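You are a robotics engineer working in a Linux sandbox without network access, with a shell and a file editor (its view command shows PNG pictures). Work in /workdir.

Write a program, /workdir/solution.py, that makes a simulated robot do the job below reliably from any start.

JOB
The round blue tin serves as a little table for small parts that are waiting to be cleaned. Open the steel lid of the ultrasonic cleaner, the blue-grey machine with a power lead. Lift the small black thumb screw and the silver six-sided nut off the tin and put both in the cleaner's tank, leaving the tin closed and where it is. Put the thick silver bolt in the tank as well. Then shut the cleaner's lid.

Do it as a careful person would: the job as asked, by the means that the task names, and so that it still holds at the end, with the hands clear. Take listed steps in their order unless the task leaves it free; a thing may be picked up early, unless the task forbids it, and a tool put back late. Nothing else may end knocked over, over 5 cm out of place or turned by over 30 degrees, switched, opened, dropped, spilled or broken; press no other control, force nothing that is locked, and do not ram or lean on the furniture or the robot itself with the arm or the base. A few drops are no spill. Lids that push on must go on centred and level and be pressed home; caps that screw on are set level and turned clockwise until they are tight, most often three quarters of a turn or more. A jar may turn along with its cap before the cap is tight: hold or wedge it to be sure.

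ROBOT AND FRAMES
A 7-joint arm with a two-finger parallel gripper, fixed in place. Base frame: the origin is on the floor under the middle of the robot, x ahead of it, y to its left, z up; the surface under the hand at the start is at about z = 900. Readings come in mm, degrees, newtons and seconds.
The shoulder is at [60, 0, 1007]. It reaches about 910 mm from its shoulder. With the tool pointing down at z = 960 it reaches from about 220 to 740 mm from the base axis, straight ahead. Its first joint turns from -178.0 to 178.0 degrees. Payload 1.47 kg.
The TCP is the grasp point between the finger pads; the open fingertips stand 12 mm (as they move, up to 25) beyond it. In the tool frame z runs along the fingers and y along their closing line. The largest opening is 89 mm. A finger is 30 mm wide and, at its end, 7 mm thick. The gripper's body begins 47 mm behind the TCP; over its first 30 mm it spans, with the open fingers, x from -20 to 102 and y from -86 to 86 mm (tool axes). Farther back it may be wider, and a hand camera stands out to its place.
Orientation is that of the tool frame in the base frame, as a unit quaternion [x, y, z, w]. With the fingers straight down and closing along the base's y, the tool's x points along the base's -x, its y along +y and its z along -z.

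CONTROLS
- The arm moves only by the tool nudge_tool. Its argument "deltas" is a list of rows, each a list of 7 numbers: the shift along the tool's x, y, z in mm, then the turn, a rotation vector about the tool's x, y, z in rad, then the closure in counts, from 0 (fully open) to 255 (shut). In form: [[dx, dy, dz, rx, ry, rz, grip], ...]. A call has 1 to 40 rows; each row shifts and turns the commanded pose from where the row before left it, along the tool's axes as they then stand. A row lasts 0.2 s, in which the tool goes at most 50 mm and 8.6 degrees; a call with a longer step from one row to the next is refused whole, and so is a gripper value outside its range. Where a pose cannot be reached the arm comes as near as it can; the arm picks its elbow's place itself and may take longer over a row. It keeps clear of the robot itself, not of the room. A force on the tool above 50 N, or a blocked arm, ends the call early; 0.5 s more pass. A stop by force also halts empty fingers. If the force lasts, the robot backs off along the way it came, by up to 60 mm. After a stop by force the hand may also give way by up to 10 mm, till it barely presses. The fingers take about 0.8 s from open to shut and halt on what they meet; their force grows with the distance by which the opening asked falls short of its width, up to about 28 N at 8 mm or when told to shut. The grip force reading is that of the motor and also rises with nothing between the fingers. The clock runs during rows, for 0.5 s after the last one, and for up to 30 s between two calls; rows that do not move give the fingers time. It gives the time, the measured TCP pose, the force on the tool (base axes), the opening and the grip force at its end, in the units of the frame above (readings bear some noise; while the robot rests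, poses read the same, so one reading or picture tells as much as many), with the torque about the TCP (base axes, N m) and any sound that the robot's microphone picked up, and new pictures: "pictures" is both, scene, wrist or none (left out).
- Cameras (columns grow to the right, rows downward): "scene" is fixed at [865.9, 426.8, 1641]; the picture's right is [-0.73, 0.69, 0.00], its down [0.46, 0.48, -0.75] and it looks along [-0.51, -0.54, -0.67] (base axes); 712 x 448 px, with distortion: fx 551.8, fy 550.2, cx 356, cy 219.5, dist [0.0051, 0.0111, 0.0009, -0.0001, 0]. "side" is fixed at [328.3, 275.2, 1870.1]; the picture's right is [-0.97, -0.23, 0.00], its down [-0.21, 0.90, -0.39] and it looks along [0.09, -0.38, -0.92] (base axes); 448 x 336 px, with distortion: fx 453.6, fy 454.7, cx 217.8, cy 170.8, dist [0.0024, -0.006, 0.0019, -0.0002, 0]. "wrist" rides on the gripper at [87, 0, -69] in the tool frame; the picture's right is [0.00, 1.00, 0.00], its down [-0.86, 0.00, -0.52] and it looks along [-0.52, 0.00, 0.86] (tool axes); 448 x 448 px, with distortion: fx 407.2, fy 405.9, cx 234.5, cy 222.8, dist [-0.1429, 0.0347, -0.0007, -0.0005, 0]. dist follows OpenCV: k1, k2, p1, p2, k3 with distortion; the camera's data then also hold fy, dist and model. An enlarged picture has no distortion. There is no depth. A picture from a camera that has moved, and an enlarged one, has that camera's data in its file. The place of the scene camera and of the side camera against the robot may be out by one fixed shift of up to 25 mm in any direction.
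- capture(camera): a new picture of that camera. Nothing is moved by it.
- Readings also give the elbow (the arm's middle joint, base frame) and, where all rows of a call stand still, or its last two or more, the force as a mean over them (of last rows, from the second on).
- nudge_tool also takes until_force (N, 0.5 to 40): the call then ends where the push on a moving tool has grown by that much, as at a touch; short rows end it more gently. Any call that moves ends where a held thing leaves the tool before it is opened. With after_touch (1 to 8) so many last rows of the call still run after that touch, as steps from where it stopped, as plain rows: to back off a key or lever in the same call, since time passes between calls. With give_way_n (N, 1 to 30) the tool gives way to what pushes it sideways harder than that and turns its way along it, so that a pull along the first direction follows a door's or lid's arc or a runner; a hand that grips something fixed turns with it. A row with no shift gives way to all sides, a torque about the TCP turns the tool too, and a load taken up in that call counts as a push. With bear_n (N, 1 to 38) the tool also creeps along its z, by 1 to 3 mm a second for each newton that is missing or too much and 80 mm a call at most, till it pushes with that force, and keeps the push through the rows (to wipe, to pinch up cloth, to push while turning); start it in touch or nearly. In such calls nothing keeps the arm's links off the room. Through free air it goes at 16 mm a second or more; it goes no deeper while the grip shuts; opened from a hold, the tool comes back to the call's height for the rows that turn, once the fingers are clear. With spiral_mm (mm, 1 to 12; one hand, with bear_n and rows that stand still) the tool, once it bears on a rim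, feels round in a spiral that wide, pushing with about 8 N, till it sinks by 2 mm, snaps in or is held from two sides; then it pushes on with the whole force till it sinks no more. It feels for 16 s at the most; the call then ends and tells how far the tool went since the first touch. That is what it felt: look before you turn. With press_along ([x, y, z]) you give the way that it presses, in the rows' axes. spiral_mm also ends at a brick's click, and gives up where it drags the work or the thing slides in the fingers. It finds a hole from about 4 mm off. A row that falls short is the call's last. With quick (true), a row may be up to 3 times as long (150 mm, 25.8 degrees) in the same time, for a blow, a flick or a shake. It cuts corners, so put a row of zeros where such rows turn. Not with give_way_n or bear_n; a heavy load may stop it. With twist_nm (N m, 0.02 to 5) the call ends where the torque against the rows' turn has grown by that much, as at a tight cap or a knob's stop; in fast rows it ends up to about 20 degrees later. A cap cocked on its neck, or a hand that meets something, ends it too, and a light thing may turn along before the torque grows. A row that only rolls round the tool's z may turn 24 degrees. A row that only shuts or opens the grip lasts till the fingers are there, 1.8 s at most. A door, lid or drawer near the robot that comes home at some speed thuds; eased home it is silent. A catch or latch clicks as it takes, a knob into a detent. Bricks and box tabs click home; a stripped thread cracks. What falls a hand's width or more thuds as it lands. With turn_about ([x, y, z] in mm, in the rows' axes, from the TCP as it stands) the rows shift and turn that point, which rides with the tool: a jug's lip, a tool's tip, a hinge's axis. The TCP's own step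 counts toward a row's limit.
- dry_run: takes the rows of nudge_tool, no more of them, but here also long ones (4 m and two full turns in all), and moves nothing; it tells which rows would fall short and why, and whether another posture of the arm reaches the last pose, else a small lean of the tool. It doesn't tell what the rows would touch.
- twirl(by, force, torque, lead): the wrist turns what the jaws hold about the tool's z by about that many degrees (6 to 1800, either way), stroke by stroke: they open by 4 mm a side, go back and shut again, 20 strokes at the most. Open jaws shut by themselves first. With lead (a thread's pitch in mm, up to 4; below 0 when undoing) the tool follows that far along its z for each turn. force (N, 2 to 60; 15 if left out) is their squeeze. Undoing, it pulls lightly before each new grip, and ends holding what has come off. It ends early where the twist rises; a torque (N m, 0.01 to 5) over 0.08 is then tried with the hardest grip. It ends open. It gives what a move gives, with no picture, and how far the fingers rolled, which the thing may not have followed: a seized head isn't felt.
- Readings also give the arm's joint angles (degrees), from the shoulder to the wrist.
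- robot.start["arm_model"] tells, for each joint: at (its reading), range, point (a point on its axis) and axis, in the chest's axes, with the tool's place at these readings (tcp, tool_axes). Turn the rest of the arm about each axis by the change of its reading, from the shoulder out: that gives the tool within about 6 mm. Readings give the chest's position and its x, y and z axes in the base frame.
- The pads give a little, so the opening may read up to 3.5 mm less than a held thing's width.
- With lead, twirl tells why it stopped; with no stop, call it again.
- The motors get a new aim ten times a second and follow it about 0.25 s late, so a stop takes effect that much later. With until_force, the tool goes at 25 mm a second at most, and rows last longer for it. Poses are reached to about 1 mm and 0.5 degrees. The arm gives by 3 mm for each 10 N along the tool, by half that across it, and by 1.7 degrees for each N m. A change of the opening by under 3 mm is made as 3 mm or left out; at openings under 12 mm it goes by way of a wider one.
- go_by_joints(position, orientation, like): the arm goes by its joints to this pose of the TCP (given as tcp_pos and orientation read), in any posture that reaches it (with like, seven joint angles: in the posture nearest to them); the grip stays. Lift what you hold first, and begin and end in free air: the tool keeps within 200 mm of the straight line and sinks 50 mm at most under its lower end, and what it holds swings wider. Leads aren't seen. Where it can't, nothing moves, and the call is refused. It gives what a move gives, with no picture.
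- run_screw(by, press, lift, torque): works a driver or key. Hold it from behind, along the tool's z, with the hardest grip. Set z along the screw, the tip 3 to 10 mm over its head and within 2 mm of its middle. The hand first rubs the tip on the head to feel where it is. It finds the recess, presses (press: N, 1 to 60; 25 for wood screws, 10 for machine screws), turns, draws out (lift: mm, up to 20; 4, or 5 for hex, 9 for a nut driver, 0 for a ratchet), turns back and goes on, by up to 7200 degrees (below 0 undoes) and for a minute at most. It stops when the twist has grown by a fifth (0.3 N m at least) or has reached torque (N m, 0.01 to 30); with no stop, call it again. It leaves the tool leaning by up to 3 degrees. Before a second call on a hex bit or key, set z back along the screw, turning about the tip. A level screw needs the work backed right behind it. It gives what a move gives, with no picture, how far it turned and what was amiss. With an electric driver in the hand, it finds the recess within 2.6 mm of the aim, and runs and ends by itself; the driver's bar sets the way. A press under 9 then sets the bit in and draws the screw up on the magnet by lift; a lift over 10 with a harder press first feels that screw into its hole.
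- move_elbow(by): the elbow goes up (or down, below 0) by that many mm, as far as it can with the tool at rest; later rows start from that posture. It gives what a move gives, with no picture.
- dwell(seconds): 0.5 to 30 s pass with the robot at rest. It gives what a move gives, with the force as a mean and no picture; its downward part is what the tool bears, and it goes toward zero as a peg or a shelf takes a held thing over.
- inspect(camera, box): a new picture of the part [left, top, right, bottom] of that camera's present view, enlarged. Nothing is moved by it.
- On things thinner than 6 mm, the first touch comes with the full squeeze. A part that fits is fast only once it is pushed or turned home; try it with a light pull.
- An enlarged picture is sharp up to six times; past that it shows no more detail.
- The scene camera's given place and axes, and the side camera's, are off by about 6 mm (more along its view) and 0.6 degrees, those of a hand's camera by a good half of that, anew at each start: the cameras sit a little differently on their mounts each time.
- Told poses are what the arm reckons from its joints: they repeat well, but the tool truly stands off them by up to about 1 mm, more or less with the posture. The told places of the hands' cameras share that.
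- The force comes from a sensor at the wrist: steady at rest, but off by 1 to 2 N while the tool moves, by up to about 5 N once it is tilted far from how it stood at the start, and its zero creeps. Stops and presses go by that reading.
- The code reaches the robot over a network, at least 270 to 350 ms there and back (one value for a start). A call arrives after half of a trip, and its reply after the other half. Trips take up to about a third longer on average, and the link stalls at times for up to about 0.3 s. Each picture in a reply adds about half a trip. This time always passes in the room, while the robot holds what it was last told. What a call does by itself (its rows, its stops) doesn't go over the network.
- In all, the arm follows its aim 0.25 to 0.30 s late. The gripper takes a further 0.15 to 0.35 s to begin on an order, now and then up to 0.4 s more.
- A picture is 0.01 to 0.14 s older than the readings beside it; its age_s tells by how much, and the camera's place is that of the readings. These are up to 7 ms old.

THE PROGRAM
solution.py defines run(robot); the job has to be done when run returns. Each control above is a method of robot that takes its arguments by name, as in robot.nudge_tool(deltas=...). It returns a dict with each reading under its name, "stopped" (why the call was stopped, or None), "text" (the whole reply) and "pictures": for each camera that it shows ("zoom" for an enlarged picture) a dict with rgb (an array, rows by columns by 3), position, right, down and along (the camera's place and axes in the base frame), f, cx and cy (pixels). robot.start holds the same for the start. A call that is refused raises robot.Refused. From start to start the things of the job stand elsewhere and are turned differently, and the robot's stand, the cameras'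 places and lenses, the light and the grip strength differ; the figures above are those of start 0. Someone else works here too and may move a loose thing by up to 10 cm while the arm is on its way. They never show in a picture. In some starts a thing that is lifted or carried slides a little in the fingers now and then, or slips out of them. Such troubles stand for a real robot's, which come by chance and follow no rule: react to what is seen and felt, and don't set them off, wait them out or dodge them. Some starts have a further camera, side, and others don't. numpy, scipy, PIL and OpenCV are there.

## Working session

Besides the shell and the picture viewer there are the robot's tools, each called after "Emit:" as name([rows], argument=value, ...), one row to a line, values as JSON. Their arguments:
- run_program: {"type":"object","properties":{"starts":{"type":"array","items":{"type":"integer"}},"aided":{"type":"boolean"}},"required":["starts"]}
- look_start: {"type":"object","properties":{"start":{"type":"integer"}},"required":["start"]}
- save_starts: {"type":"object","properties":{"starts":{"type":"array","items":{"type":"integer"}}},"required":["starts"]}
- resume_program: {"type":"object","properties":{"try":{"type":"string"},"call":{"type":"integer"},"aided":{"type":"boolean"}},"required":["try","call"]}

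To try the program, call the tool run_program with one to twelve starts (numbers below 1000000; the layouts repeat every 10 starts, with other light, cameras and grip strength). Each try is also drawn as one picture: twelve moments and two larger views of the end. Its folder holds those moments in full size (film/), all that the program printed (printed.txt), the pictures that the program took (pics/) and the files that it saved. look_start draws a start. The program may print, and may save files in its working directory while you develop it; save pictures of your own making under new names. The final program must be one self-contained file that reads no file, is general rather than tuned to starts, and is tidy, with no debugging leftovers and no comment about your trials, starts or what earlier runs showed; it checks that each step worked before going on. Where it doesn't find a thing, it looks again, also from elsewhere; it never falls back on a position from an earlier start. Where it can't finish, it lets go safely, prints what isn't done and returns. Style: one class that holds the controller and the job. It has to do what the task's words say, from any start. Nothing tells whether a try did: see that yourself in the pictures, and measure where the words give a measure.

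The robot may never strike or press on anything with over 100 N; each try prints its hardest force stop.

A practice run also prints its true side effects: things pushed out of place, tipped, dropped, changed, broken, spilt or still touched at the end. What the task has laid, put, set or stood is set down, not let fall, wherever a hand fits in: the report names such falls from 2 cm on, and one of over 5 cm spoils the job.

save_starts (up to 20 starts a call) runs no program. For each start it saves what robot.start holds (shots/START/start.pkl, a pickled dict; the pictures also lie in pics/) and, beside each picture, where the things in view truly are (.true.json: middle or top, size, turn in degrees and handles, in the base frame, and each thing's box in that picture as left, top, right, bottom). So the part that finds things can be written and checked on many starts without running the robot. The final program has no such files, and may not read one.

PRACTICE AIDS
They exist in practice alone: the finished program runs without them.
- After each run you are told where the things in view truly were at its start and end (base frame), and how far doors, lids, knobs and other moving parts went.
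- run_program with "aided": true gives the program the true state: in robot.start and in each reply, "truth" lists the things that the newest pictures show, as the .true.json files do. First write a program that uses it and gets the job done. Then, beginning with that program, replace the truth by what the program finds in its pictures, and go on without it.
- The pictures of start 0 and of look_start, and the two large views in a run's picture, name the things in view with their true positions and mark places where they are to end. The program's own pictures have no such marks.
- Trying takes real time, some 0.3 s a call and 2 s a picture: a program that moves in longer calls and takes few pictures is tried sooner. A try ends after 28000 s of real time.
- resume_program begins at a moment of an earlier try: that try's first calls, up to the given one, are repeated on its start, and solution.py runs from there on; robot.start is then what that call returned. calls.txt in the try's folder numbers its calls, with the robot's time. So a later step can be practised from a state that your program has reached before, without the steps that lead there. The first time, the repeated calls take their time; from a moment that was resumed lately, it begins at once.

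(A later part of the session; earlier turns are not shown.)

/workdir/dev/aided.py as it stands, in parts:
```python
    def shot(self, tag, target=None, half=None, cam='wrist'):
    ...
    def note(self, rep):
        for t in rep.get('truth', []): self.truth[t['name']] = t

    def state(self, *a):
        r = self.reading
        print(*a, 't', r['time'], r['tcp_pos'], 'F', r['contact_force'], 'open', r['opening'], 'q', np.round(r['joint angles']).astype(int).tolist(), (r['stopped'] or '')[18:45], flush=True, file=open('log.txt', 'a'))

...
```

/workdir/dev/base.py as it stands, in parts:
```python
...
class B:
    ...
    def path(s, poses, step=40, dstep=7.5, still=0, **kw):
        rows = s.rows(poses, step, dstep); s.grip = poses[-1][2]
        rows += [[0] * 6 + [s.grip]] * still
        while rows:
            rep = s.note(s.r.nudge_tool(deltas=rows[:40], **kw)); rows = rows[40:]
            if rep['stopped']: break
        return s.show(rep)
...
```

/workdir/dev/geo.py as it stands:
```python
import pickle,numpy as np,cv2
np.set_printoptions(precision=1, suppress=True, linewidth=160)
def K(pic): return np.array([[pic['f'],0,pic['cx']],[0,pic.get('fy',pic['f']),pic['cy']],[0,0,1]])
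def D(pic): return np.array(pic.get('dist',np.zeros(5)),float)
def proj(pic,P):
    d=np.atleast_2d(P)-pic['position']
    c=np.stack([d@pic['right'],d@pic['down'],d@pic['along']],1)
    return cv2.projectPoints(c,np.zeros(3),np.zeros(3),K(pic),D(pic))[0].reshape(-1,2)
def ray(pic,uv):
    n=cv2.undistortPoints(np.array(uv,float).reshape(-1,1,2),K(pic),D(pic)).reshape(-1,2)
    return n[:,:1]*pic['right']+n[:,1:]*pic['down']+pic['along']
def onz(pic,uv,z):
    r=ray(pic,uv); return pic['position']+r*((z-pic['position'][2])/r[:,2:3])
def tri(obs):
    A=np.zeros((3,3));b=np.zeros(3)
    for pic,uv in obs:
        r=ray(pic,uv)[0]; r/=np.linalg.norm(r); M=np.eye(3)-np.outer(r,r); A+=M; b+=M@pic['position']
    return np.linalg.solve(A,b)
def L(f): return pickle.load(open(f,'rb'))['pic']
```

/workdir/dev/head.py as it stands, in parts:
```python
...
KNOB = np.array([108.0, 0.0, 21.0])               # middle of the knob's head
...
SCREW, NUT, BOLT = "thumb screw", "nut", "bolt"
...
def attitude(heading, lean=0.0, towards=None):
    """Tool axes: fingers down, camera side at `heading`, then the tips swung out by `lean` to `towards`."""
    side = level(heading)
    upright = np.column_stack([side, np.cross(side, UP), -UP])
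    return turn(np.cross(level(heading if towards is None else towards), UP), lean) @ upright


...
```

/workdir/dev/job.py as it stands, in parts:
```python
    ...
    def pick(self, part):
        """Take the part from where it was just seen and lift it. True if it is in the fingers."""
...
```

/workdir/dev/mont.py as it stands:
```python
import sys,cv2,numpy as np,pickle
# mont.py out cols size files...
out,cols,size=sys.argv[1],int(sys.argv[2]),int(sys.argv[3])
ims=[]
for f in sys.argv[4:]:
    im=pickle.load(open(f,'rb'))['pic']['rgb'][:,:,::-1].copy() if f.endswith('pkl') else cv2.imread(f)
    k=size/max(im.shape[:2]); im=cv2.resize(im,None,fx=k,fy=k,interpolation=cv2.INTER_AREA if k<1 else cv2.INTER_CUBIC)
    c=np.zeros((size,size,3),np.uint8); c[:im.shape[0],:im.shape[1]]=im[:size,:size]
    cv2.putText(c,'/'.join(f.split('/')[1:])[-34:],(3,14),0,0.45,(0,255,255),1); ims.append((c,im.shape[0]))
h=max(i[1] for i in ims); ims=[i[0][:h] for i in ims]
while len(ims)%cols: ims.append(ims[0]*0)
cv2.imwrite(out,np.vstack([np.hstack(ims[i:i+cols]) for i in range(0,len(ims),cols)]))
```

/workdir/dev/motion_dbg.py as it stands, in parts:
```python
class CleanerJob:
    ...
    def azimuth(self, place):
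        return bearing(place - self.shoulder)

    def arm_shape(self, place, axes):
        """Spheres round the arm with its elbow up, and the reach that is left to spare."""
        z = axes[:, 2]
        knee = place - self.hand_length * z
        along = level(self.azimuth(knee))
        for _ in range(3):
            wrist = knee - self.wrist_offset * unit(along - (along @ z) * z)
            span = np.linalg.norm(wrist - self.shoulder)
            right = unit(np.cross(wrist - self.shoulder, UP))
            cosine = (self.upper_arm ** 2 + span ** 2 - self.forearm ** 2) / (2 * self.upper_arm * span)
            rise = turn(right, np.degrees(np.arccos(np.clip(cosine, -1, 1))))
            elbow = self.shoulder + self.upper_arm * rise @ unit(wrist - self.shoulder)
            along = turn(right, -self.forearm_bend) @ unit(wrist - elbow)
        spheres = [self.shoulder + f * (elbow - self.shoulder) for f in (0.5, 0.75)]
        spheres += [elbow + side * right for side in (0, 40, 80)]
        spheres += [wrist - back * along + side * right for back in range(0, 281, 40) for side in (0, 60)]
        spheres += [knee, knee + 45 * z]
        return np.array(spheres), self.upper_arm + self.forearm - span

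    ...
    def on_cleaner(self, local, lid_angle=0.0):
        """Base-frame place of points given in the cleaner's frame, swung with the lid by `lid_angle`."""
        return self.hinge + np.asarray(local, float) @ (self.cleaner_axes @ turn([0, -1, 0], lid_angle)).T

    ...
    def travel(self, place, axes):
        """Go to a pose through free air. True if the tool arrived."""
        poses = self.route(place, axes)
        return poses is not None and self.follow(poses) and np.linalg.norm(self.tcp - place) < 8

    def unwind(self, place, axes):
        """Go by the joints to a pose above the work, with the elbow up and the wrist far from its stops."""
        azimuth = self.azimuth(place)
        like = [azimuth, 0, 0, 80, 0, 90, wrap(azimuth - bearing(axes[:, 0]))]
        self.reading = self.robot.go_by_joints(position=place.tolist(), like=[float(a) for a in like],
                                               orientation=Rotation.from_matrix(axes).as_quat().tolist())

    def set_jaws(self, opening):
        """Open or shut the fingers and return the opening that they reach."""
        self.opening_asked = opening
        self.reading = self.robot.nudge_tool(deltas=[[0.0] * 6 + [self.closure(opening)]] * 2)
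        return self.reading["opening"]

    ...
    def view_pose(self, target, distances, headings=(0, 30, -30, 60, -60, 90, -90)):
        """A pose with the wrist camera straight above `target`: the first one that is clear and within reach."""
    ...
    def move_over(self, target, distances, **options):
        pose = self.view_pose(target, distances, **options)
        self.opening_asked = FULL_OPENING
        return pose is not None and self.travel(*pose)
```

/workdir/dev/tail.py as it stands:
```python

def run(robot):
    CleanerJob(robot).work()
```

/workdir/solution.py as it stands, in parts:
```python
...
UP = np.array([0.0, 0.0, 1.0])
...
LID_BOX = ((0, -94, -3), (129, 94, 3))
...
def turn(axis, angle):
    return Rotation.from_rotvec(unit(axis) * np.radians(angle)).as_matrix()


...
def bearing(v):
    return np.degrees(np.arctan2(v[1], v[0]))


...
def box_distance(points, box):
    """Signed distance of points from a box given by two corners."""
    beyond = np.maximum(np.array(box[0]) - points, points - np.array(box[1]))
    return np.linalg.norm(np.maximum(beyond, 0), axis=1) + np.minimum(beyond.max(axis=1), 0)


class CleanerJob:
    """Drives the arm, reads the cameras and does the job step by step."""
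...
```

View /tmp/m.png

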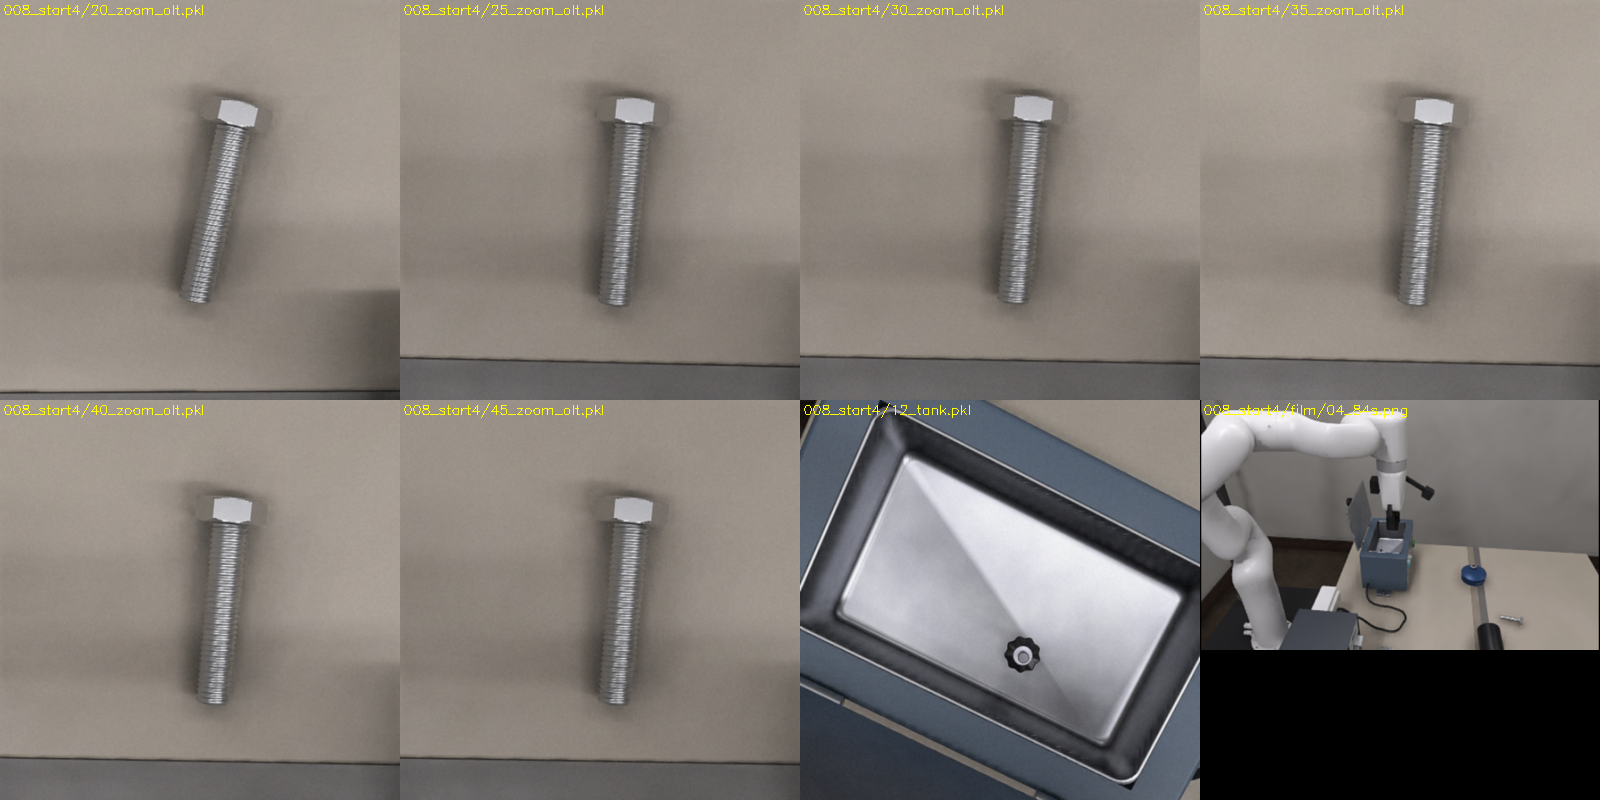

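```bash
cd /workdir && head -7 runs/008_start4/log.txt | cut -c1-250; grep STOP runs/008_start4/log.txt | head -3 | cut -c300-1300
```

```text
far t 3.7 [386.1, 143.6, 1254.2] F [-0.2, -0.3, 0.2] open 88.9 q [21, -32, 1, 106, 1, 85, -1] 
arc t 36.5 [286.2, 165.2, 1153.1] F [0.0, -4.7, 5.1] open 24.1 q [21, -51, 14, 130, 1, 83, 32] 
pick thumb screw [650. 135. 946.] z [ 0.  0. -1.] hd 13 touch -0.39999999999997726 t 63.6 [650.2, 135.3, 947.6] F [-0.3, -0.3, 0.5] open 28.8 q [19, 28, -8, 83, 4, 70, -2] the force on the tool chang
grip t 66.5 [650.3, 135.3, 948.8] F [0.1, -0.1, -0.1] open 16.6 q [19, 28, -8, 83, 4, 70, -2] 
place ('thumb screw', 20, -24) touch 2.7000000000000455 t 79.9 [416.4, 141.3, 988.7] F [-0.2, 0.7, 0.6] open 16.6 q [24, -17, -2, 131, -1, 66, 22]  the force on the tool chan
in tank? thumb screw [-19. -16.  13.] 180 t 86.6 [346.7, 140.5, 1213.9] F [-0.1, -0.2, 0.2] open 88.9 q [29, -42, -2, 119, -1, 81, 2] 
pick nut [650. 170. 927.] z [ 0.  0. -1.] hd 30 touch -0.5 t 101.5 [650.2, 169.9, 947.5] F [0.0, -0.5, 0.4] open 29.2 q [22, 30, -7, 80, 4, 71, -16] the force on the tool chang
w a turn about the tool's z of: [180.0, -200.0] | the upper arm leant on something, up to 25 N | chest position: [-0.1, 0.2, 1007.0] | chest axes: [[1.0, 0.0, 0.0005], [0.0, 1.0, -0.0001], [-0.0005, 0.0001, 1.0]] | stopped in row 6: the held thing left the tool; the commanded pose is now the measured one t 147.4 [735.0, 0.4, 984.5] F [0.1, -0.2, -0.4] open 0.0 q [9, 42, -16, 56, 10, 79, 9] the held thing left the too
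w a turn about the tool's z of: [180.0, -190.0] | the upper arm leant on something, up to 19 N | chest position: [-0.0, 0.2, 1007.0] | chest axes: [[1.0, 0.0, 0.0003], [0.0, 1.0, -0.0001], [-0.0003, 0.0001, 1.0]] | stops so far: 1 | stopped in row 6: the arm was blocked (upper arm on something outside); the commanded pose is now the measured one t 166.4 [721.5, 14.9, 990.7] F [0.2, -0.2, -0.4] open 20.2 q [11, 41, -18, 56, 12, 83, 3] the arm was blocked (upper 
allow a turn about the tool's z of: [180.0, -190.0] | the upper arm leant on something, up to 21 N | chest position: [0.2, 0.2, 1007.0] | chest axes: [[1.0, 0.0, 0.0001], [0.0, 1.0, -0.0001], [-0.0001, 0.0001, 1.0]] | stops so far: 2 | stopped in row 6: the arm was blocked (upper arm on something outside); the commanded pose is now the measured one t 185.8 [719.7, 14.9, 1003.7] F [0.5, -0.1, -0.6] open 20.5 q [11, 41, -18, 54, 12, 84, 3] the arm was blocked (upper 
```

```bash
cd /workdir && cat > dev/t_arm.py <<'E'
import sys,pickle,json,glob,re,numpy as np
sys.path.insert(0,'.'); np.set_printoptions(precision=1,suppress=True,linewidth=170)
from solution import *
def fk(model,chest,q):
    pts=np.array(model['point'],float); ax=np.array(model['axis'],float); at=np.array(model['at'])
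    T=np.eye(4); out=[]
    for i in range(7):
        R=turn(ax[i],q[i]-at[i]); M=np.eye(4); M[:3,:3]=R; M[:3,3]=pts[i]-R@pts[i]
        out.append((chest+T[:3,:3]@pts[i]+T[:3,3],T[:3,:3]@ax[i])); T=T@M
    return out
for d in sorted(glob.glob('runs/00[78]_start*')):
    s=int(d.split('start')[1]); st=pickle.load(open(f'shots/{s}/start.pkl','rb'))
    tr={t['name']:t for t in json.load(open(f'shots/{s}/pics/000_scene.true.json'))}
    j=CleanerJob(SimpleNamespace(start=st)); lid=tr['cleaner lid']; j.hinge=np.array(lid['pivot']); j.heading=bearing(lid['axis'])+90; j.cleaner_axes=turn(UP,j.heading); j.lid_angle=99
    res=[]
    for l in open(d+'/log.txt'):
        if not (l.startswith('pick') or l.startswith('STOP')): continue
        q=eval(re.search(r' q (\[.*?\])',l).group(1)); f=fk(st['arm_model'],np.array(st['chest position']),q)
        e,a=f[3]; loc=((np.array([e-20*a,e,e+20*a,e+60*a])-j.hinge)@j.cleaner_axes)@turn([0,-1,0],99)
        res.append((l[:9],q[2],box_distance(loc,LID_BOX).round().astype(int).tolist()))
    print(s,'hinge',j.hinge[:2],'r %.0f'%np.hypot(*(j.hinge-j.shoulder)[:2]),res[:4], a.round(1))
E
python dev/t_arm.py
```

```text
Traceback (most recent call last):
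  File "/workdir/dev/t_arm.py", line 13, in <module>
    tr={t['name']:t for t in json.load(open(f'shots/{s}/pics/000_scene.true.json'))}
        ~^^^^^^^^
TypeError: string indices must be integers, not 'str'
```

```bash
cd /workdir && cat >> dev/geo.py <<'E'
import json,glob as _g
def truth(s):
    out={}
    for f in _g.glob(f'/workdir/shots/{s}/pics/000_*.true.json'):
        for t in json.load(open(f))['things']: out[t['name']]=t
    return out
def start(s): return pickle.load(open(f'/workdir/shots/{s}/start.pkl','rb'))
E
sed -i 's/^    tr=.*/    tr=truth(s)/; s/^from solution import \*/from solution import *\nfrom geo import truth/' dev/t_arm.py; python dev/t_arm.py
```

```text
0 hinge [328.  65.] r 276 [('pick thum', -1, [118, 119, 119, 121]), ('pick nut ', 2, [118, 119, 121, 124]), ('pick bolt', -11, [62, 60, 57, 52])] [ 0.   1.  -0.1]
1 hinge [151. 384.] r 395 [('pick thum', -6, [105, 99, 97, 104]), ('pick nut ', -4, [103, 99, 99, 108]), ('pick bolt', -15, [216, 203, 192, 174])] [-0.6  0.8 -0.1]
18 hinge [ 349. -115.] r 311 [('pick thum', -19, [114, 113, 112, 110]), ('pick nut ', -20, [106, 106, 106, 106]), ('pick bolt', -22, [189, 191, 193, 196])] [ 0.6  0.8 -0.1]
2 hinge [151. 384.] r 394 [('pick thum', -6, [105, 99, 97, 104]), ('pick nut ', -4, [102, 99, 99, 108]), ('pick bolt', -16, [166, 167, 170, 179])] [-0.9  0.4 -0.1]
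3 hinge [221. 313.] r 352 [('pick thum', -2, [83, 85, 87, 91]), ('pick nut ', 4, [87, 90, 94, 101]), ('pick bolt', 1, [78, 84, 89, 101])] [-0.9  0.5  0. ]
4 hinge [328. 165.] r 315 [('pick thum', -9, [114, 111, 111, 115]), ('pick nut ', -8, [107, 106, 108, 114]), ('pick bolt', -17, [77, 58, 42, 24]), ('pick bolt', -20, [120, 108, 97, 86])] [ 0.  1. -0.]
7 hinge [151. 384.] r 395 [('pick thum', -6, [105, 99, 97, 104]), ('pick nut ', -5, [103, 99, 98, 107]), ('pick bolt', -16, [195, 182, 170, 153])] [-0.7  0.7 -0.1]
9 hinge [328.  65.] r 276 [('pick thum', -1, [124, 124, 125, 126]), ('pick nut ', 2, [118, 119, 121, 125]), ('pick bolt', -4, [206, 203, 200, 195]), ('pick bolt', 4, [206, 203, 201, 197])] [0.2 1.  0. ]
14 hinge [328. 165.] r 315 [('pick thum', -8, [114, 110, 111, 114]), ('pick nut ', -7, [107, 106, 108, 113]), ('pick bolt', -16, [79, 61, 44, 25])] [ 0.1  1.  -0.2]
4 hinge [328. 165.] r 315 [('pick thum', -8, [114, 111, 111, 115]), ('pick nut ', -7, [102, 101, 104, 110]), ('pick bolt', -16, [76, 58, 41, 25]), ('STOP time', -16, [79, 61, 44, 25])] [ 0.1  1.  -0.2]
9 hinge [328.  65.] r 276 [('pick thum', -1, [124, 124, 125, 126]), ('pick nut ', 1, [118, 120, 121, 124]), ('pick bolt', -4, [210, 208, 205, 199])] [ 0.2  1.  -0. ]
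```

```bash
cd /workdir && sed -i 's/for side in (0, 40, 80)\]/for side in (-70, -35, 0, 40, 80, 115)]/' dev/motion.py dev/motion_dbg.py && cat > dev/collect.py <<'E'

    def work(self):
        self.truth = {}; self.note(self.robot.start)
        lid = self.truth['cleaner lid']; self.hinge = np.array(lid['pivot'])
        self.heading = bearing(lid['axis']) + 90; self.cleaner_axes = turn(UP, self.heading)
        rng = np.random.default_rng(int(abs(self.tcp).sum() * 10))
        self.unwind(*self.view_pose(self.on_cleaner(KNOB), [300]))
        spots = [[255, 30], [250, -90], [322, -110], [200, -50]]; rng.shuffle(spots)
        for name, spot in zip((SCREW, NUT), spots):
            key = {SCREW: 'small thumb screw'}.get(name, name)
            c = np.array(self.truth[key]['centre'], float); c[2] = {SCREW: 946, NUT: 927}[name]
            heads = np.arange(0, 360, 60.0) + self.truth[key]['yaw']
            part = SimpleNamespace(name=name, place=c, support=923.0, grips=[SimpleNamespace(heading=h, width=16, play=13, cost=0) for h in heads])
            self.pick(part)
            p = self.on_cleaner([*spot, -130 + rng.uniform(70, 120)])
            self.travel(p, attitude(self.azimuth(p), 15))
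            self.set_jaws(50)
        self.move_over(self.on_cleaner([290, -60, -130]), [400, 360]); self.state('before elbow')
        self.reading = self.robot.move_elbow(by=100); self.state('after elbow')
        self.shot('survey')
        for key in ('small thumb screw', 'nut', 'bolt'):
            if key in self.truth: self.shot('farzoom_' + key[-3:], np.array(self.truth[key]['centre'], float), 55)
        for key in ('small thumb screw', 'nut'):
            c = np.array(self.truth[key]['centre'], float)
            if self.move_over(c, [210, 250, 290, 330]): self.shot('zoom_' + key[-3:], c, 55)
            t = self.truth[key]; print(key, t['centre'], t['tilt'])
E
cat dev/head.py dev/motion_dbg.py dev/job.py dev/aided.py dev/collect.py dev/tail.py > solution.py
```

```text
(no output)
```

Emit:
run_program(starts=[0,1,3,5,6,8,12,19], aided=true)

```text
start 0: the program ran to its end; ended at 58 s after 29 calls; force stops 0; side effects: thumb short was dropped, not set down; spare nut was dropped, not set down; small thumb screw was let fall 6 cm into its place; nut was let fall 7 cm into its place; picture: runs/009_start0/film.png
truly, at the start (base frame, mm): cleaner lid middle [396.0, 65.0, 1030.0], turned to -0.0 degrees (shut 0.0, open 100.0); small thumb screw middle [650.0, 34.0, 936.0], turned 90.0 degrees; nut middle [650.0, 70.0, 927.0], turned 90.0 degrees; bolt middle [709.0, -32.0, 909.0], turned 89.0 degrees; paste wax tin middle [650.0, 50.0, 910.0], turned 90.0 degrees; cleaner start key middle [467.0, 107.0, 972.0], slid to -0.0 (shut 0.0, open 3.0); cleaner plug middle [313.0, -180.0, 952.0], turned 90.0 degrees; cleaner lead middle [404.0, -127.0, 914.0]; nuts drawer middle [325.0, -305.0, 1027.0], slid to 0.0 (shut 0.0, open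 85.0); shims drawer middle [325.0, -305.0, 982.0], slid to 0.0 (shut 0.0, open 85.0); wax tin lid middle [650.0, 50.0, 919.0], turned 90.0 degrees; nylon cleaning brush middle [510.0, -240.0, 908.0], turned 174.0 degrees; swivels drawer middle [325.0, -305.0, 937.0], slid to 0.0 (shut 0.0, open 85.0); washers drawer middle [325.0, -380.0, 1027.0], slid to 0.0 (shut 0.0, open 85.0)
truly, at the end (base frame, mm): cleaner lid middle [396.0, 65.0, 1030.0], turned to -0.0 degrees (shut 0.0, open 100.0); small thumb screw middle [599.0, -13.0, 913.0], turned 61.0 degrees; nut middle [532.0, 19.0, 908.0], turned 50.0 degrees; bolt middle [709.0, -32.0, 909.0], turned 89.0 degrees; paste wax tin middle [651.0, 50.0, 910.0], turned 90.0 degrees; cleaner start key middle [467.0, 107.0, 972.0], slid to -0.0 (shut 0.0, open 3.0); wax tin lid middle [651.0, 50.0, 919.0], turned 90.0 degrees; cleaner lead middle [404.0, -127.0, 914.0]; nylon cleaning brush middle [510.0, -240.0, 908.0], turned 174.0 degrees; cleaner plug middle [313.0, -180.0, 952.0], turned 90.0 degrees; kitchen scale tare button middle [601.0, -335.0, 919.0], slid to -0.0 (shut 0.0, open 2.0); rifle scope middle [675.0, -342.0, 929.0], turned 92.0 degrees; kitchen scale middle [515.0, -390.0, 909.0], turned 90.0 degrees; washers drawer middle [325.0, -380.0, 1027.0], slid to 0.0 (shut 0.0, open 85.0); studs drawer middle [325.0, -380.0, 982.0], slid to 0.0 (shut 0.0, open 85.0); small parts cabinet middle [321.0, -380.0, 979.0], turned 90.0 degrees
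truly, parts that move: cleaner lid turns from 0 (shut) to 100 (open) degrees: -0 at the start, -0 to -0 on the way, -0 at the end; cleaner start key slides from 0 (shut) to 3 (open) mm: -0 at the start, -0 to -0 on the way, -0 at the end; nuts drawer slides from 0 (shut) to 85 (open) mm: 0 at the start, 0 to 0 on the way, 0 at the end; shims drawer slides from 0 (shut) to 85 (open) mm: 0 at the start, 0 to 0 on the way, 0 at the end; swivels drawer slides from 0 (shut) to 85 (open) mm: 0 at the start, 0 to 0 on the way, 0 at the end; washers drawer slides from 0 (shut) to 85 (open) mm: 0 at the start, 0 to 0 on the way, 0 at the end; kitchen scale tare button slides from 0 (shut) to 2 (open) mm: -0 at the start, -0 to -0 on the way, -0 at the end; studs drawer slides from 0 (shut) to 85 (open) mm: 0 at the start, 0 to 0 on the way, 0 at the end
small thumb screw [599.0, -13.0, 913.0] 180
nut [532.0, 19.0, 908.0] 90

start 1: the program ran to its end; ended at 60 s after 29 calls; force stops 0; side effects: spare nut was dropped, not set down; small thumb screw was let fall 3 cm into its place; nut was let fall 9 cm into its place; picture: runs/009_start1/film.png
truly, at the start (base frame, mm): cleaner lid middle [199.0, 432.0, 1030.0], turned to -0.0 degrees (shut 0.0, open 100.0); small thumb screw middle [400.0, 590.0, 936.0], turned 135.0 degrees; nut middle [375.0, 615.0, 927.0], turned 135.0 degrees; bolt middle [496.0, 385.0, 909.0], turned -12.0 degrees; paste wax tin middle [389.0, 601.0, 910.0], turned 135.0 degrees; cleaner plug middle [313.0, 200.0, 952.0], turned 135.0 degrees; nuts drawer middle [410.0, 120.0, 1027.0], slid to 0.0 (shut 0.0, open 85.0); cleaner start key middle [219.0, 512.0, 972.0], slid to -0.0 (shut 0.0, open 3.0); cleaner lead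 middle [340.0, 301.0, 914.0]; shims drawer middle [410.0, 120.0, 982.0], slid to 0.0 (shut 0.0, open 85.0); washers drawer middle [463.0, 67.0, 1027.0], slid to 0.0 (shut 0.0, open 85.0); swivels drawer middle [410.0, 120.0, 937.0], slid to 0.0 (shut 0.0, open 85.0); studs drawer middle [463.0, 67.0, 982.0], slid to 0.0 (shut 0.0, open 85.0); nylon cleaning brush middle [495.0, 297.0, 908.0], turned -141.0 degrees
truly, at the end (base frame, mm): cleaner lid middle [199.0, 432.0, 1030.0], turned to -0.0 degrees (shut 0.0, open 100.0); small thumb screw middle [344.0, 516.0, 906.0], turned 106.0 degrees; nut middle [306.0, 585.0, 904.0], turned 127.0 degrees; bolt middle [496.0, 385.0, 909.0], turned -12.0 degrees; paste wax tin middle [389.0, 601.0, 910.0], turned 135.0 degrees; cleaner start key middle [219.0, 512.0, 972.0], slid to -0.0 (shut 0.0, open 3.0); wax tin lid middle [389.0, 601.0, 919.0], turned 135.0 degrees; cleaner lead middle [340.0, 301.0, 914.0]; cleaner plug middle [313.0, 200.0, 952.0], turned 135.0 degrees; nylon cleaning brush middle [495.0, 297.0, 908.0], turned -141.0 degrees
truly, parts that move: cleaner lid turns from 0 (shut) to 100 (open) degrees: -0 at the start, -0 to -0 on the way, -0 at the end; nuts drawer slides from 0 (shut) to 85 (open) mm: 0 at the start, 0 to 0 on the way, 0 at the end; cleaner start key slides from 0 (shut) to 3 (open) mm: -0 at the start, -0 to -0 on the way, -0 at the end; shims drawer slides from 0 (shut) to 85 (open) mm: 0 at the start, 0 to 0 on the way, 0 at the end; washers drawer slides from 0 (shut) to 85 (open) mm: 0 at the start, 0 to 0 on the way, 0 at the end; swivels drawer slides from 0 (shut) to 85 (open) mm: 0 at the start, 0 to 0 on the way, 0 at the end; studs drawer slides from 0 (shut) to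 85 (open) mm: 0 at the start, 0 to 0 on the way, 0 at the end; kitchen scale tare button slides from 0 (shut) to 2 (open) mm: -0 at the start, -0 to -0 on the way, -0 at the end
small thumb screw [344.0, 516.0, 906.0] 74
nut [306.0, 585.0, 904.0] 0

start 3: the program ran to its end; ended at 57 s after 29 calls; force stops 0; side effects: thumb short was dropped, not set down; spare nut was dropped, not set down; small thumb screw was let fall 6 cm into its place; nut was let fall 6 cm into its place; picture: runs/009_start3/film.png
truly, at the start (base frame, mm): cleaner lid middle [269.0, 361.0, 1030.0], turned to -0.0 degrees (shut 0.0, open 100.0); small thumb screw middle [471.0, 519.0, 936.0], turned 135.0 degrees; nut middle [445.0, 544.0, 927.0], turned 135.0 degrees; bolt middle [393.0, 593.0, 909.0], turned -11.0 degrees; paste wax tin middle [460.0, 530.0, 910.0], turned 135.0 degrees
truly, at the end (base frame, mm): cleaner lid middle [269.0, 361.0, 1030.0], turned to -0.0 degrees (shut 0.0, open 100.0); small thumb screw middle [585.0, 454.0, 906.0], turned 23.0 degrees; nut middle [443.0, 474.0, 904.0], turned 151.0 degrees; bolt middle [393.0, 593.0, 909.0], turned -11.0 degrees; paste wax tin middle [460.0, 531.0, 910.0], turned 135.0 degrees; wax tin lid middle [460.0, 531.0, 919.0], turned 135.0 degrees; cleaner lead middle [411.0, 231.0, 914.0]; nylon cleaning brush middle [566.0, 226.0, 908.0], turned -141.0 degrees; cleaner plug middle [384.0, 129.0, 952.0], turned 135.0 degrees; kitchen scale tare button middle [697.0, 223.0, 919.0], slid to -0.0 (shut 0.0, open 2.0); nuts drawer middle [481.0, 49.0, 1027.0], slid to 0.0 (shut 0.0, open 85.0); shims drawer middle [481.0, 49.0, 982.0], slid to 0.0 (shut 0.0, open 85.0); rifle scope middle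 [755.0, 271.0, 929.0], turned 137.0 degrees; swivels drawer middle [481.0, 49.0, 937.0], slid to 0.0 (shut 0.0, open 85.0); kitchen scale middle [675.0, 124.0, 909.0], turned 135.0 degrees; washers drawer middle [534.0, -4.0, 1027.0], slid to 0.0 (shut 0.0, open 85.0)
truly, parts that move: cleaner lid turns from 0 (shut) to 100 (open) degrees: -0 at the start, -0 to -0 on the way, -0 at the end; nuts drawer slides from 0 (shut) to 85 (open) mm: 0 at the start, 0 to 0 on the way, 0 at the end; kitchen scale tare button slides from 0 (shut) to 2 (open) mm: -0 at the start, -0 to -0 on the way, -0 at the end; shims drawer slides from 0 (shut) to 85 (open) mm: 0 at the start, 0 to 0 on the way, 0 at the end; swivels drawer slides from 0 (shut) to 85 (open) mm: 0 at the start, 0 to 0 on the way, 0 at the end; studs drawer slides from 0 (shut) to 85 (open) mm: 0 at the start, 0 to 0 on the way, 0 at the end; cleaner start key slides from 0 (shut) to 3 (open) mm: -0 at the start, -0 to -0 on the way, -0 at the end; washers drawer slides from 0 (shut) to 85 (open) mm: 0 at the start, 0 to 0 on the way, 0 at the end
small thumb screw [585.0, 454.0, 906.0] 74
nut [443.0, 474.0, 904.0] 0

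start 5: the program crashed; ended at 25 s after 10 calls; force stops 0; side effects: thumb short was dropped, not set down; small thumb screw was let fall 6 cm into its place; picture: runs/009_start5/film.png
truly, at the start (base frame, mm): cleaner lid middle [305.0, 397.0, 1030.0], turned to -0.0 degrees (shut 0.0, open 100.0); small thumb screw middle [506.0, 555.0, 936.0], turned 135.0 degrees; nut middle [481.0, 580.0, 927.0], turned 135.0 degrees; bolt middle [535.0, 332.0, 909.0], turned -27.0 degrees; paste wax tin middle [495.0, 566.0, 910.0], turned 135.0 degrees; nuts drawer middle [516.0, 85.0, 1027.0], slid to 0.0 (shut 0.0, open 85.0); cleaner plug middle [419.0, 165.0, 952.0], turned 135.0 degrees; shims drawer middle [516.0, 85.0, 982.0], slid to 0.0 (shut 0.0, open 85.0); washers drawer middle [569.0, 32.0, 1027.0], slid to 0.0 (shut 0.0, open 85.0); studs drawer middle [569.0, 32.0, 982.0], slid to 0.0 (shut 0.0, open 85.0); swivels drawer middle [516.0, 85.0, 937.0], slid to 0.0 (shut 0.0, open 85.0); screws drawer middle [622.0, -21.0, 1027.0], slid to 0.0 (shut 0.0, open 85.0); small parts cabinet middle [566.0, 29.0, 979.0], turned 135.0 degrees; jags drawer middle [569.0, 32.0, 937.0], slid to 0.0 (shut 0.0, open 85.0); cleaner lead middle [446.0, 266.0, 914.0]; springs drawer middle [622.0, -21.0, 982.0], slid to 0.0 (shut 0.0, open 85.0)
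truly, at the end (base frame, mm): cleaner lid middle [305.0, 397.0, 1030.0], turned to -0.0 degrees (shut 0.0, open 100.0); small thumb screw middle [476.0, 441.0, 906.0], turned 88.0 degrees; nut middle [481.0, 580.0, 927.0], turned 135.0 degrees; bolt middle [535.0, 332.0, 909.0], turned -27.0 degrees; paste wax tin middle [495.0, 566.0, 910.0], turned 135.0 degrees; cleaner start key middle [325.0, 476.0, 972.0], slid to -0.0 (shut 0.0, open 3.0); wax tin lid middle [495.0, 566.0, 919.0], turned 135.0 degrees; cleaner lead middle [446.0, 266.0, 914.0]; nylon cleaning brush middle [601.0, 262.0, 908.0], turned -141.0 degrees; cleaner plug middle [419.0, 165.0, 952.0], turned 135.0 degrees; kitchen scale tare button middle [733.0, 259.0, 919.0], slid to -0.0 (shut 0.0, open 2.0); rifle scope middle [790.0, 306.0, 929.0], turned 137.0 degrees; shims drawer middle [516.0, 85.0, 982.0], slid to 0.0 (shut 0.0, open 85.0); nuts drawer middle [516.0, 85.0, 1027.0], slid to 0.0 (shut 0.0, open 85.0); swivels drawer middle [516.0, 85.0, 937.0], slid to 0.0 (shut 0.0, open 85.0); kitchen scale middle [711.0, 159.0, 909.0], turned 135.0 degrees
truly, parts that move: cleaner lid turns from 0 (shut) to 100 (open) degrees: -0 at the start, -0 to -0 on the way, -0 at the end; nuts drawer slides from 0 (shut) to 85 (open) mm: 0 at the start, 0 to 0 on the way, 0 at the end; shims drawer slides from 0 (shut) to 85 (open) mm: 0 at the start, 0 to 0 on the way, 0 at the end; washers drawer slides from 0 (shut) to 85 (open) mm: 0 at the start, 0 to 0 on the way, 0 at the end; studs drawer slides from 0 (shut) to 85 (open) mm: 0 at the start, 0 to 0 on the way, 0 at the end; swivels drawer slides from 0 (shut) to 85 (open) mm: 0 at the start, 0 to 0 on the way, 0 at the end; screws drawer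 slides from 0 (shut) to 85 (open) mm: 0 at the start, 0 to 0 on the way, 0 at the end; jags drawer slides from 0 (shut) to 85 (open) mm: 0 at the start, 0 to 0 on the way, 0 at the end
Traceback (most recent call last):
  File "solution.py", line 515, in run
    CleanerJob(robot).work()
    ~~~~~~~~~~~~~~~~~~~~~~^^
  File "solution.py", line 500, in work
    self.pick(part)
    ~~~~~~~~~^^^^^^
  File "solution.py", line 342, in pick
    place, axes, grip = self.plan_grasp(part)
                        ~~~~~~~~~~~~~~~^^^^^^
  File "solution.py", line 329, in plan_grasp
    raise RuntimeError(f"the hand cannot get at the {part.name}")
RuntimeError: the hand cannot get at the nut

start 6: the program ran to its end; ended at 61 s after 29 calls; force stops 0; side effects: thumb short was dropped, not set down; spare nut was dropped, not set down; small thumb screw was let fall 9 cm into its place; nut was let fall 6 cm into its place; picture: runs/009_start6/film.png
truly, at the start (base frame, mm): cleaner lid middle [326.0, -234.0, 1030.0], turned to -0.0 degrees (shut 0.0, open 100.0); small thumb screw middle [484.0, -436.0, 936.0], turned 45.0 degrees; nut middle [509.0, -410.0, 927.0], turned 45.0 degrees; bolt middle [254.0, -466.0, 909.0], turned 33.0 degrees; paste wax tin middle [495.0, -424.0, 910.0], turned 45.0 degrees; cleaner start key middle [405.0, -254.0, 972.0], slid to -0.0 (shut 0.0, open 3.0); cleaner plug middle [94.0, -349.0, 952.0], turned 45.0 degrees
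truly, at the end (base frame, mm): cleaner lid middle [326.0, -234.0, 1030.0], turned to -0.0 degrees (shut 0.0, open 100.0); small thumb screw middle [381.0, -411.0, 908.0], turned 47.0 degrees; nut middle [434.0, -488.0, 904.0], turned 37.0 degrees; bolt middle [254.0, -466.0, 909.0], turned 33.0 degrees; paste wax tin middle [495.0, -425.0, 910.0], turned 45.0 degrees; wax tin lid middle [495.0, -425.0, 919.0], turned 45.0 degrees; cleaner start key middle [405.0, -254.0, 972.0], slid to -0.0 (shut 0.0, open 3.0); cleaner lead middle [195.0, -375.0, 914.0]; nylon cleaning brush middle [191.0, -530.0, 908.0], turned 129.0 degrees; kitchen scale tare button middle [188.0, -662.0, 919.0], slid to -0.0 (shut 0.0, open 2.0); rifle scope middle [235.0, -719.0, 929.0], turned 47.0 degrees; cleaner plug middle [94.0, -349.0, 952.0], turned 45.0 degrees; kitchen scale middle [88.0, -640.0, 909.0], turned 45.0 degrees; nuts drawer middle [14.0, -445.0, 1027.0], slid to 0.0 (shut 0.0, open 85.0); shims drawer middle [14.0, -445.0, 982.0], slid to 0.0 (shut 0.0, open 85.0); swivels drawer middle [14.0, -445.0, 937.0], slid to 0.0 (shut 0.0, open 85.0)
truly, parts that move: cleaner lid turns from 0 (shut) to 100 (open) degrees: -0 at the start, -0 to -0 on the way, -0 at the end; cleaner start key slides from 0 (shut) to 3 (open) mm: -0 at the start, -0 to -0 on the way, -0 at the end; nuts drawer slides from 0 (shut) to 85 (open) mm: 0 at the start, 0 to 0 on the way, 0 at the end; kitchen scale tare button slides from 0 (shut) to 2 (open) mm: -0 at the start, -0 to -0 on the way, -0 at the end; shims drawer slides from 0 (shut) to 85 (open) mm: 0 at the start, 0 to 0 on the way, 0 at the end; swivels drawer slides from 0 (shut) to 85 (open) mm: 0 at the start, 0 to 0 on the way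, 0 at the end
small thumb screw [381.0, -411.0, 908.0] 90
nut [434.0, -488.0, 904.0] 0

start 8: the program ran to its end; ended at 57 s after 29 calls; force stops 0; side effects: thumb short was dropped, not set down; spare nut was dropped, not set down; small thumb screw was let fall 7 cm into its place; nut was let fall 6 cm into its place; picture: runs/009_start8/film.png
truly, at the start (base frame, mm): cleaner lid middle [397.0, -163.0, 1030.0], turned to -0.0 degrees (shut 0.0, open 100.0); small thumb screw middle [555.0, -365.0, 936.0], turned 45.0 degrees; nut middle [580.0, -339.0, 927.0], turned 45.0 degrees; bolt middle [482.0, -248.0, 909.0], turned -133.0 degrees; paste wax tin middle [566.0, -354.0, 910.0], turned 45.0 degrees
truly, at the end (base frame, mm): cleaner lid middle [397.0, -163.0, 1030.0], turned to -0.0 degrees (shut 0.0, open 100.0); small thumb screw middle [531.0, -391.0, 906.0], turned 138.0 degrees; nut middle [579.0, -294.0, 904.0], turned 15.0 degrees; bolt middle [482.0, -248.0, 909.0], turned -133.0 degrees; paste wax tin middle [566.0, -354.0, 910.0], turned 45.0 degrees; cleaner start key middle [476.0, -183.0, 972.0], slid to -0.0 (shut 0.0, open 3.0); wax tin lid middle [566.0, -354.0, 919.0], turned 45.0 degrees; cleaner lead middle [266.0, -304.0, 914.0]; nylon cleaning brush middle [262.0, -460.0, 908.0], turned 129.0 degrees; cleaner plug middle [165.0, -278.0, 952.0], turned 45.0 degrees; kitchen scale tare button middle [259.0, -591.0, 919.0], slid to -0.0 (shut 0.0, open 2.0); rifle scope middle [306.0, -649.0, 929.0], turned 47.0 degrees
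truly, parts that move: cleaner lid turns from 0 (shut) to 100 (open) degrees: -0 at the start, -0 to -0 on the way, -0 at the end; cleaner start key slides from 0 (shut) to 3 (open) mm: -0 at the start, -0 to -0 on the way, -0 at the end; nuts drawer slides from 0 (shut) to 85 (open) mm: 0 at the start, 0 to 0 on the way, 0 at the end; kitchen scale tare button slides from 0 (shut) to 2 (open) mm: -0 at the start, -0 to -0 on the way, -0 at the end; shims drawer slides from 0 (shut) to 85 (open) mm: 0 at the start, 0 to 0 on the way, 0 at the end; swivels drawer slides from 0 (shut) to 85 (open) mm: 0 at the start, 0 to 0 on the way, 0 at the end
small thumb screw [531.0, -391.0, 906.0] 74
nut [579.0, -294.0, 904.0] 0

start 12: the program ran to its end; ended at 58 s after 29 calls; force stops 0; side effects: thumb short was dropped, not set down; small thumb screw was let fall 9 cm into its place; nut was let fall 5 cm into its place; picture: runs/009_start12/film.png
truly, at the start (base frame, mm): cleaner lid middle [199.0, 432.0, 1030.0], turned to -0.0 degrees (shut 0.0, open 100.0); small thumb screw middle [400.0, 590.0, 936.0], turned 135.0 degrees; nut middle [375.0, 615.0, 927.0], turned 135.0 degrees; bolt middle [316.0, 554.0, 909.0], turned 27.0 degrees; paste wax tin middle [389.0, 601.0, 910.0], turned 135.0 degrees; nuts drawer middle [410.0, 120.0, 1027.0], slid to 0.0 (shut 0.0, open 85.0); washers drawer middle [463.0, 67.0, 1027.0], slid to 0.0 (shut 0.0, open 85.0); shims drawer middle [410.0, 120.0, 982.0], slid to 0.0 (shut 0.0, open 85.0); screws drawer middle [516.0, 14.0, 1027.0], slid to 0.0 (shut 0.0, open 85.0); studs drawer middle [463.0, 67.0, 982.0], slid to 0.0 (shut 0.0, open 85.0); cleaner plug middle [313.0, 200.0, 952.0],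 turned 135.0 degrees; swivels drawer middle [410.0, 120.0, 937.0], slid to 0.0 (shut 0.0, open 85.0); small parts cabinet middle [460.0, 64.0, 979.0], turned 135.0 degrees; springs drawer middle [516.0, 14.0, 982.0], slid to 0.0 (shut 0.0, open 85.0); jags drawer middle [463.0, 67.0, 937.0], slid to 0.0 (shut 0.0, open 85.0); pins drawer middle [516.0, 14.0, 937.0], slid to 0.0 (shut 0.0, open 85.0)
truly, at the end (base frame, mm): cleaner lid middle [199.0, 432.0, 1030.0], turned to -0.0 degrees (shut 0.0, open 100.0); small thumb screw middle [424.0, 741.0, 906.0], turned -10.0 degrees; nut middle [431.0, 431.0, 904.0], turned 67.0 degrees; bolt middle [316.0, 554.0, 909.0], turned 27.0 degrees; paste wax tin middle [389.0, 601.0, 910.0], turned 135.0 degrees; cleaner lead middle [340.0, 301.0, 914.0]; nylon cleaning brush middle [495.0, 297.0, 908.0], turned -141.0 degrees; cleaner plug middle [313.0, 200.0, 952.0], turned 135.0 degrees; kitchen scale tare button middle [626.0, 294.0, 919.0], slid to -0.0 (shut 0.0, open 2.0); wax tin lid middle [389.0, 601.0, 919.0], turned 135.0 degrees; cleaner start key middle [219.0, 512.0, 972.0], slid to -0.0 (shut 0.0, open 3.0); nuts drawer middle [410.0, 120.0, 1027.0], slid to 0.0 (shut 0.0, open 85.0); shims drawer middle [410.0, 120.0, 982.0], slid to 0.0 (shut 0.0, open 85.0); rifle scope middle [684.0, 342.0, 929.0], turned 137.0 degrees; swivels drawer middle [410.0, 120.0, 937.0], slid to 0.0 (shut 0.0, open 85.0); kitchen scale middle [605.0, 194.0, 909.0], turned 135.0 degrees
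truly, parts that move: cleaner lid turns from 0 (shut) to 100 (open) degrees: -0 at the start, -0 to -0 on the way, -0 at the end; nuts drawer slides from 0 (shut) to 85 (open) mm: 0 at the start, 0 to 0 on the way, 0 at the end; washers drawer slides from 0 (shut) to 85 (open) mm: 0 at the start, 0 to 0 on the way, 0 at the end; shims drawer slides from 0 (shut) to 85 (open) mm: 0 at the start, 0 to 0 on the way, 0 at the end; screws drawer slides from 0 (shut) to 85 (open) mm: 0 at the start, 0 to 0 on the way, 0 at the end; studs drawer slides from 0 (shut) to 85 (open) mm: 0 at the start, 0 to 0 on the way, 0 at the end; swivels drawer slides from 0 (shut) to 85 (open) mm: 0 at the start, 0 to 0 on the way, 0 at the end; springs drawer slides from 0 (shut) to 85 (open) mm: 0 at the start, 0 to 0 on the way, 0 at the end
small thumb screw [424.0, 741.0, 906.0] 74
nut [431.0, 431.0, 904.0] 180

start 19: the program ran to its end; ended at 56 s after 29 calls; force stops 0; side effects: thumb short was dropped, not set down; spare nut was dropped, not set down; small thumb screw was let fall 5 cm into its place; nut was let fall 8 cm into its place; picture: runs/009_start19/film.png
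truly, at the start (base frame, mm): cleaner lid middle [396.0, 65.0, 1030.0], turned to -0.0 degrees (shut 0.0, open 100.0); small thumb screw middle [650.0, 35.0, 936.0], turned 90.0 degrees; nut middle [650.0, 70.0, 927.0], turned 90.0 degrees; bolt middle [550.0, -84.0, 909.0], turned 47.0 degrees; paste wax tin middle [650.0, 50.0, 910.0], turned 90.0 degrees; cleaner plug middle [313.0, -180.0, 952.0], turned 90.0 degrees; cleaner start key middle [466.0, 107.0, 972.0], slid to -0.0 (shut 0.0, open 3.0); nuts drawer middle [325.0, -305.0, 1027.0], slid to 0.0 (shut 0.0, open 85.0); cleaner lead middle [403.0, -127.0, 914.0]; shims drawer middle [325.0, -305.0, 982.0], slid to 0.0 (shut 0.0, open 85.0); washers drawer middle [325.0, -380.0, 1027.0], slid to 0.0 (shut 0.0, open 85.0); swivels drawer middle [325.0, -305.0, 937.0], slid to 0.0 (shut 0.0, open 85.0)
truly, at the end (base frame, mm): cleaner lid middle [396.0, 65.0, 1030.0], turned to -0.0 degrees (shut 0.0, open 100.0); small thumb screw middle [634.0, 119.0, 913.0], turned -168.0 degrees; nut middle [571.0, -15.0, 904.0], turned 57.0 degrees; bolt middle [550.0, -84.0, 909.0], turned 47.0 degrees; paste wax tin middle [650.0, 50.0, 910.0], turned 90.0 degrees; cleaner start key middle [466.0, 107.0, 972.0], slid to -0.0 (shut 0.0, open 3.0); cleaner lead middle [403.0, -127.0, 914.0]; wax tin lid middle [650.0, 50.0, 919.0], turned 90.0 degrees; nylon cleaning brush middle [510.0, -240.0, 908.0], turned 174.0 degrees; cleaner plug middle [313.0, -180.0, 952.0], turned 90.0 degrees; nuts drawer middle [325.0, -305.0, 1027.0], slid to 0.0 (shut 0.0, open 85.0); shims drawer middle [325.0, -305.0, 982.0], slid to 0.0 (shut 0.0, open 85.0); kitchen scale tare button middle [601.0, -335.0, 919.0], slid to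 -0.0 (shut 0.0, open 2.0); swivels drawer middle [325.0, -305.0, 937.0], slid to 0.0 (shut 0.0, open 85.0); rifle scope middle [675.0, -342.0, 929.0], turned 92.0 degrees; kitchen scale middle [515.0, -390.0, 909.0], turned 90.0 degrees
truly, parts that move: cleaner lid turns from 0 (shut) to 100 (open) degrees: -0 at the start, -0 to -0 on the way, -0 at the end; cleaner start key slides from 0 (shut) to 3 (open) mm: -0 at the start, -0 to -0 on the way, -0 at the end; nuts drawer slides from 0 (shut) to 85 (open) mm: 0 at the start, 0 to 0 on the way, 0 at the end; shims drawer slides from 0 (shut) to 85 (open) mm: 0 at the start, 0 to 0 on the way, 0 at the end; washers drawer slides from 0 (shut) to 85 (open) mm: 0 at the start, 0 to 0 on the way, 0 at the end; swivels drawer slides from 0 (shut) to 85 (open) mm: 0 at the start, 0 to 0 on the way, 0 at the end; kitchen scale tare button slides from 0 (shut) to 2 (open) mm: -0 at the start, -0 to -0 on the way, -0 at the end
small thumb screw [634.0, 119.0, 913.0] 180
nut [571.0, -15.0, 904.0] 0
```

```bash
cd /workdir && grep -h elbow runs/009_*/log.txt | cut -c1-140; python dev/mont.py /tmp/m.png 6 310 $(for s in 0 1 3 6 8 12 19; do d=runs/009_start$s; for k in survey farzoom_rew farzoom_nut farzoom_olt _zoom_rew _zoom_nut; do f=$(ls $d/*$k.pkl 2>/dev/null | head -1); echo ${f:-$d/01_survey.pkl}; done; done)
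```

```text
before elbow t 46.2 [563.2, 4.5, 1202.4] F [-0.3, 0.0, 0.4] open 88.4 q [7, -10, -6, 96, -1, 71, 1] 
after elbow t 47.4 [563.1, 4.7, 1202.3] F [-0.3, 0.1, 0.1] open 88.4 q [7, -10, -6, 97, -1, 71, 1] 
before elbow t 45.3 [370.0, 500.3, 1203.3] F [-0.1, -0.3, 0.6] open 88.3 q [60, 8, -2, 75, 0, 75, 0] 
after elbow t 46.5 [369.9, 500.5, 1203.3] F [-0.2, -0.2, 0.6] open 88.3 q [60, 8, -2, 75, 0, 75, 0] 
before elbow t 45.7 [369.5, 499.8, 1203.4] F [0.1, 0.1, -0.1] open 88.4 q [59, 8, -1, 76, 0, 74, 0] 
after elbow t 46.9 [369.5, 499.7, 1203.3] F [0.3, 0.3, -0.1] open 88.4 q [59, 8, -1, 76, 0, 74, 0] 
before elbow t 46.4 [564.2, 4.5, 1202.8] F [0.2, 0.4, -0.1] open 88.5 q [8, -9, -7, 96, -2, 72, 1] 
after elbow t 47.6 [564.1, 4.0, 1203.0] F [0.0, 0.5, -0.2] open 88.5 q [8, -9, -7, 96, -2, 72, 1] 
before elbow t 46.8 [432.9, 433.3, 1203.5] F [0.3, -0.5, -0.8] open 88.3 q [49, 4, 0, 81, 0, 73, 0] 
after elbow t 48.0 [433.0, 433.3, 1203.3] F [0.3, -0.6, -0.8] open 88.3 q [49, 4, 0, 81, 0, 73, 0] 
before elbow t 48.4 [405.6, -392.9, 1203.5] F [-0.5, 0.5, 0.1] open 88.5 q [-40, -5, -8, 92, -1, 72, 1] 
after elbow t 49.6 [405.6, -393.2, 1203.2] F [-0.6, 0.4, -0.2] open 88.5 q [-40, -5, -8, 91, -1, 72, 1] 
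before elbow t 47.0 [469.8, -328.3, 1202.6] F [-0.3, -0.1, -0.1] open 88.5 q [-25, -6, -13, 92, -2, 72, 1] 
after elbow t 48.2 [469.7, -328.3, 1202.7] F [-0.2, 0.1, -0.1] open 88.5 q [-25, -6, -13, 92, -2, 72, 1] 
```

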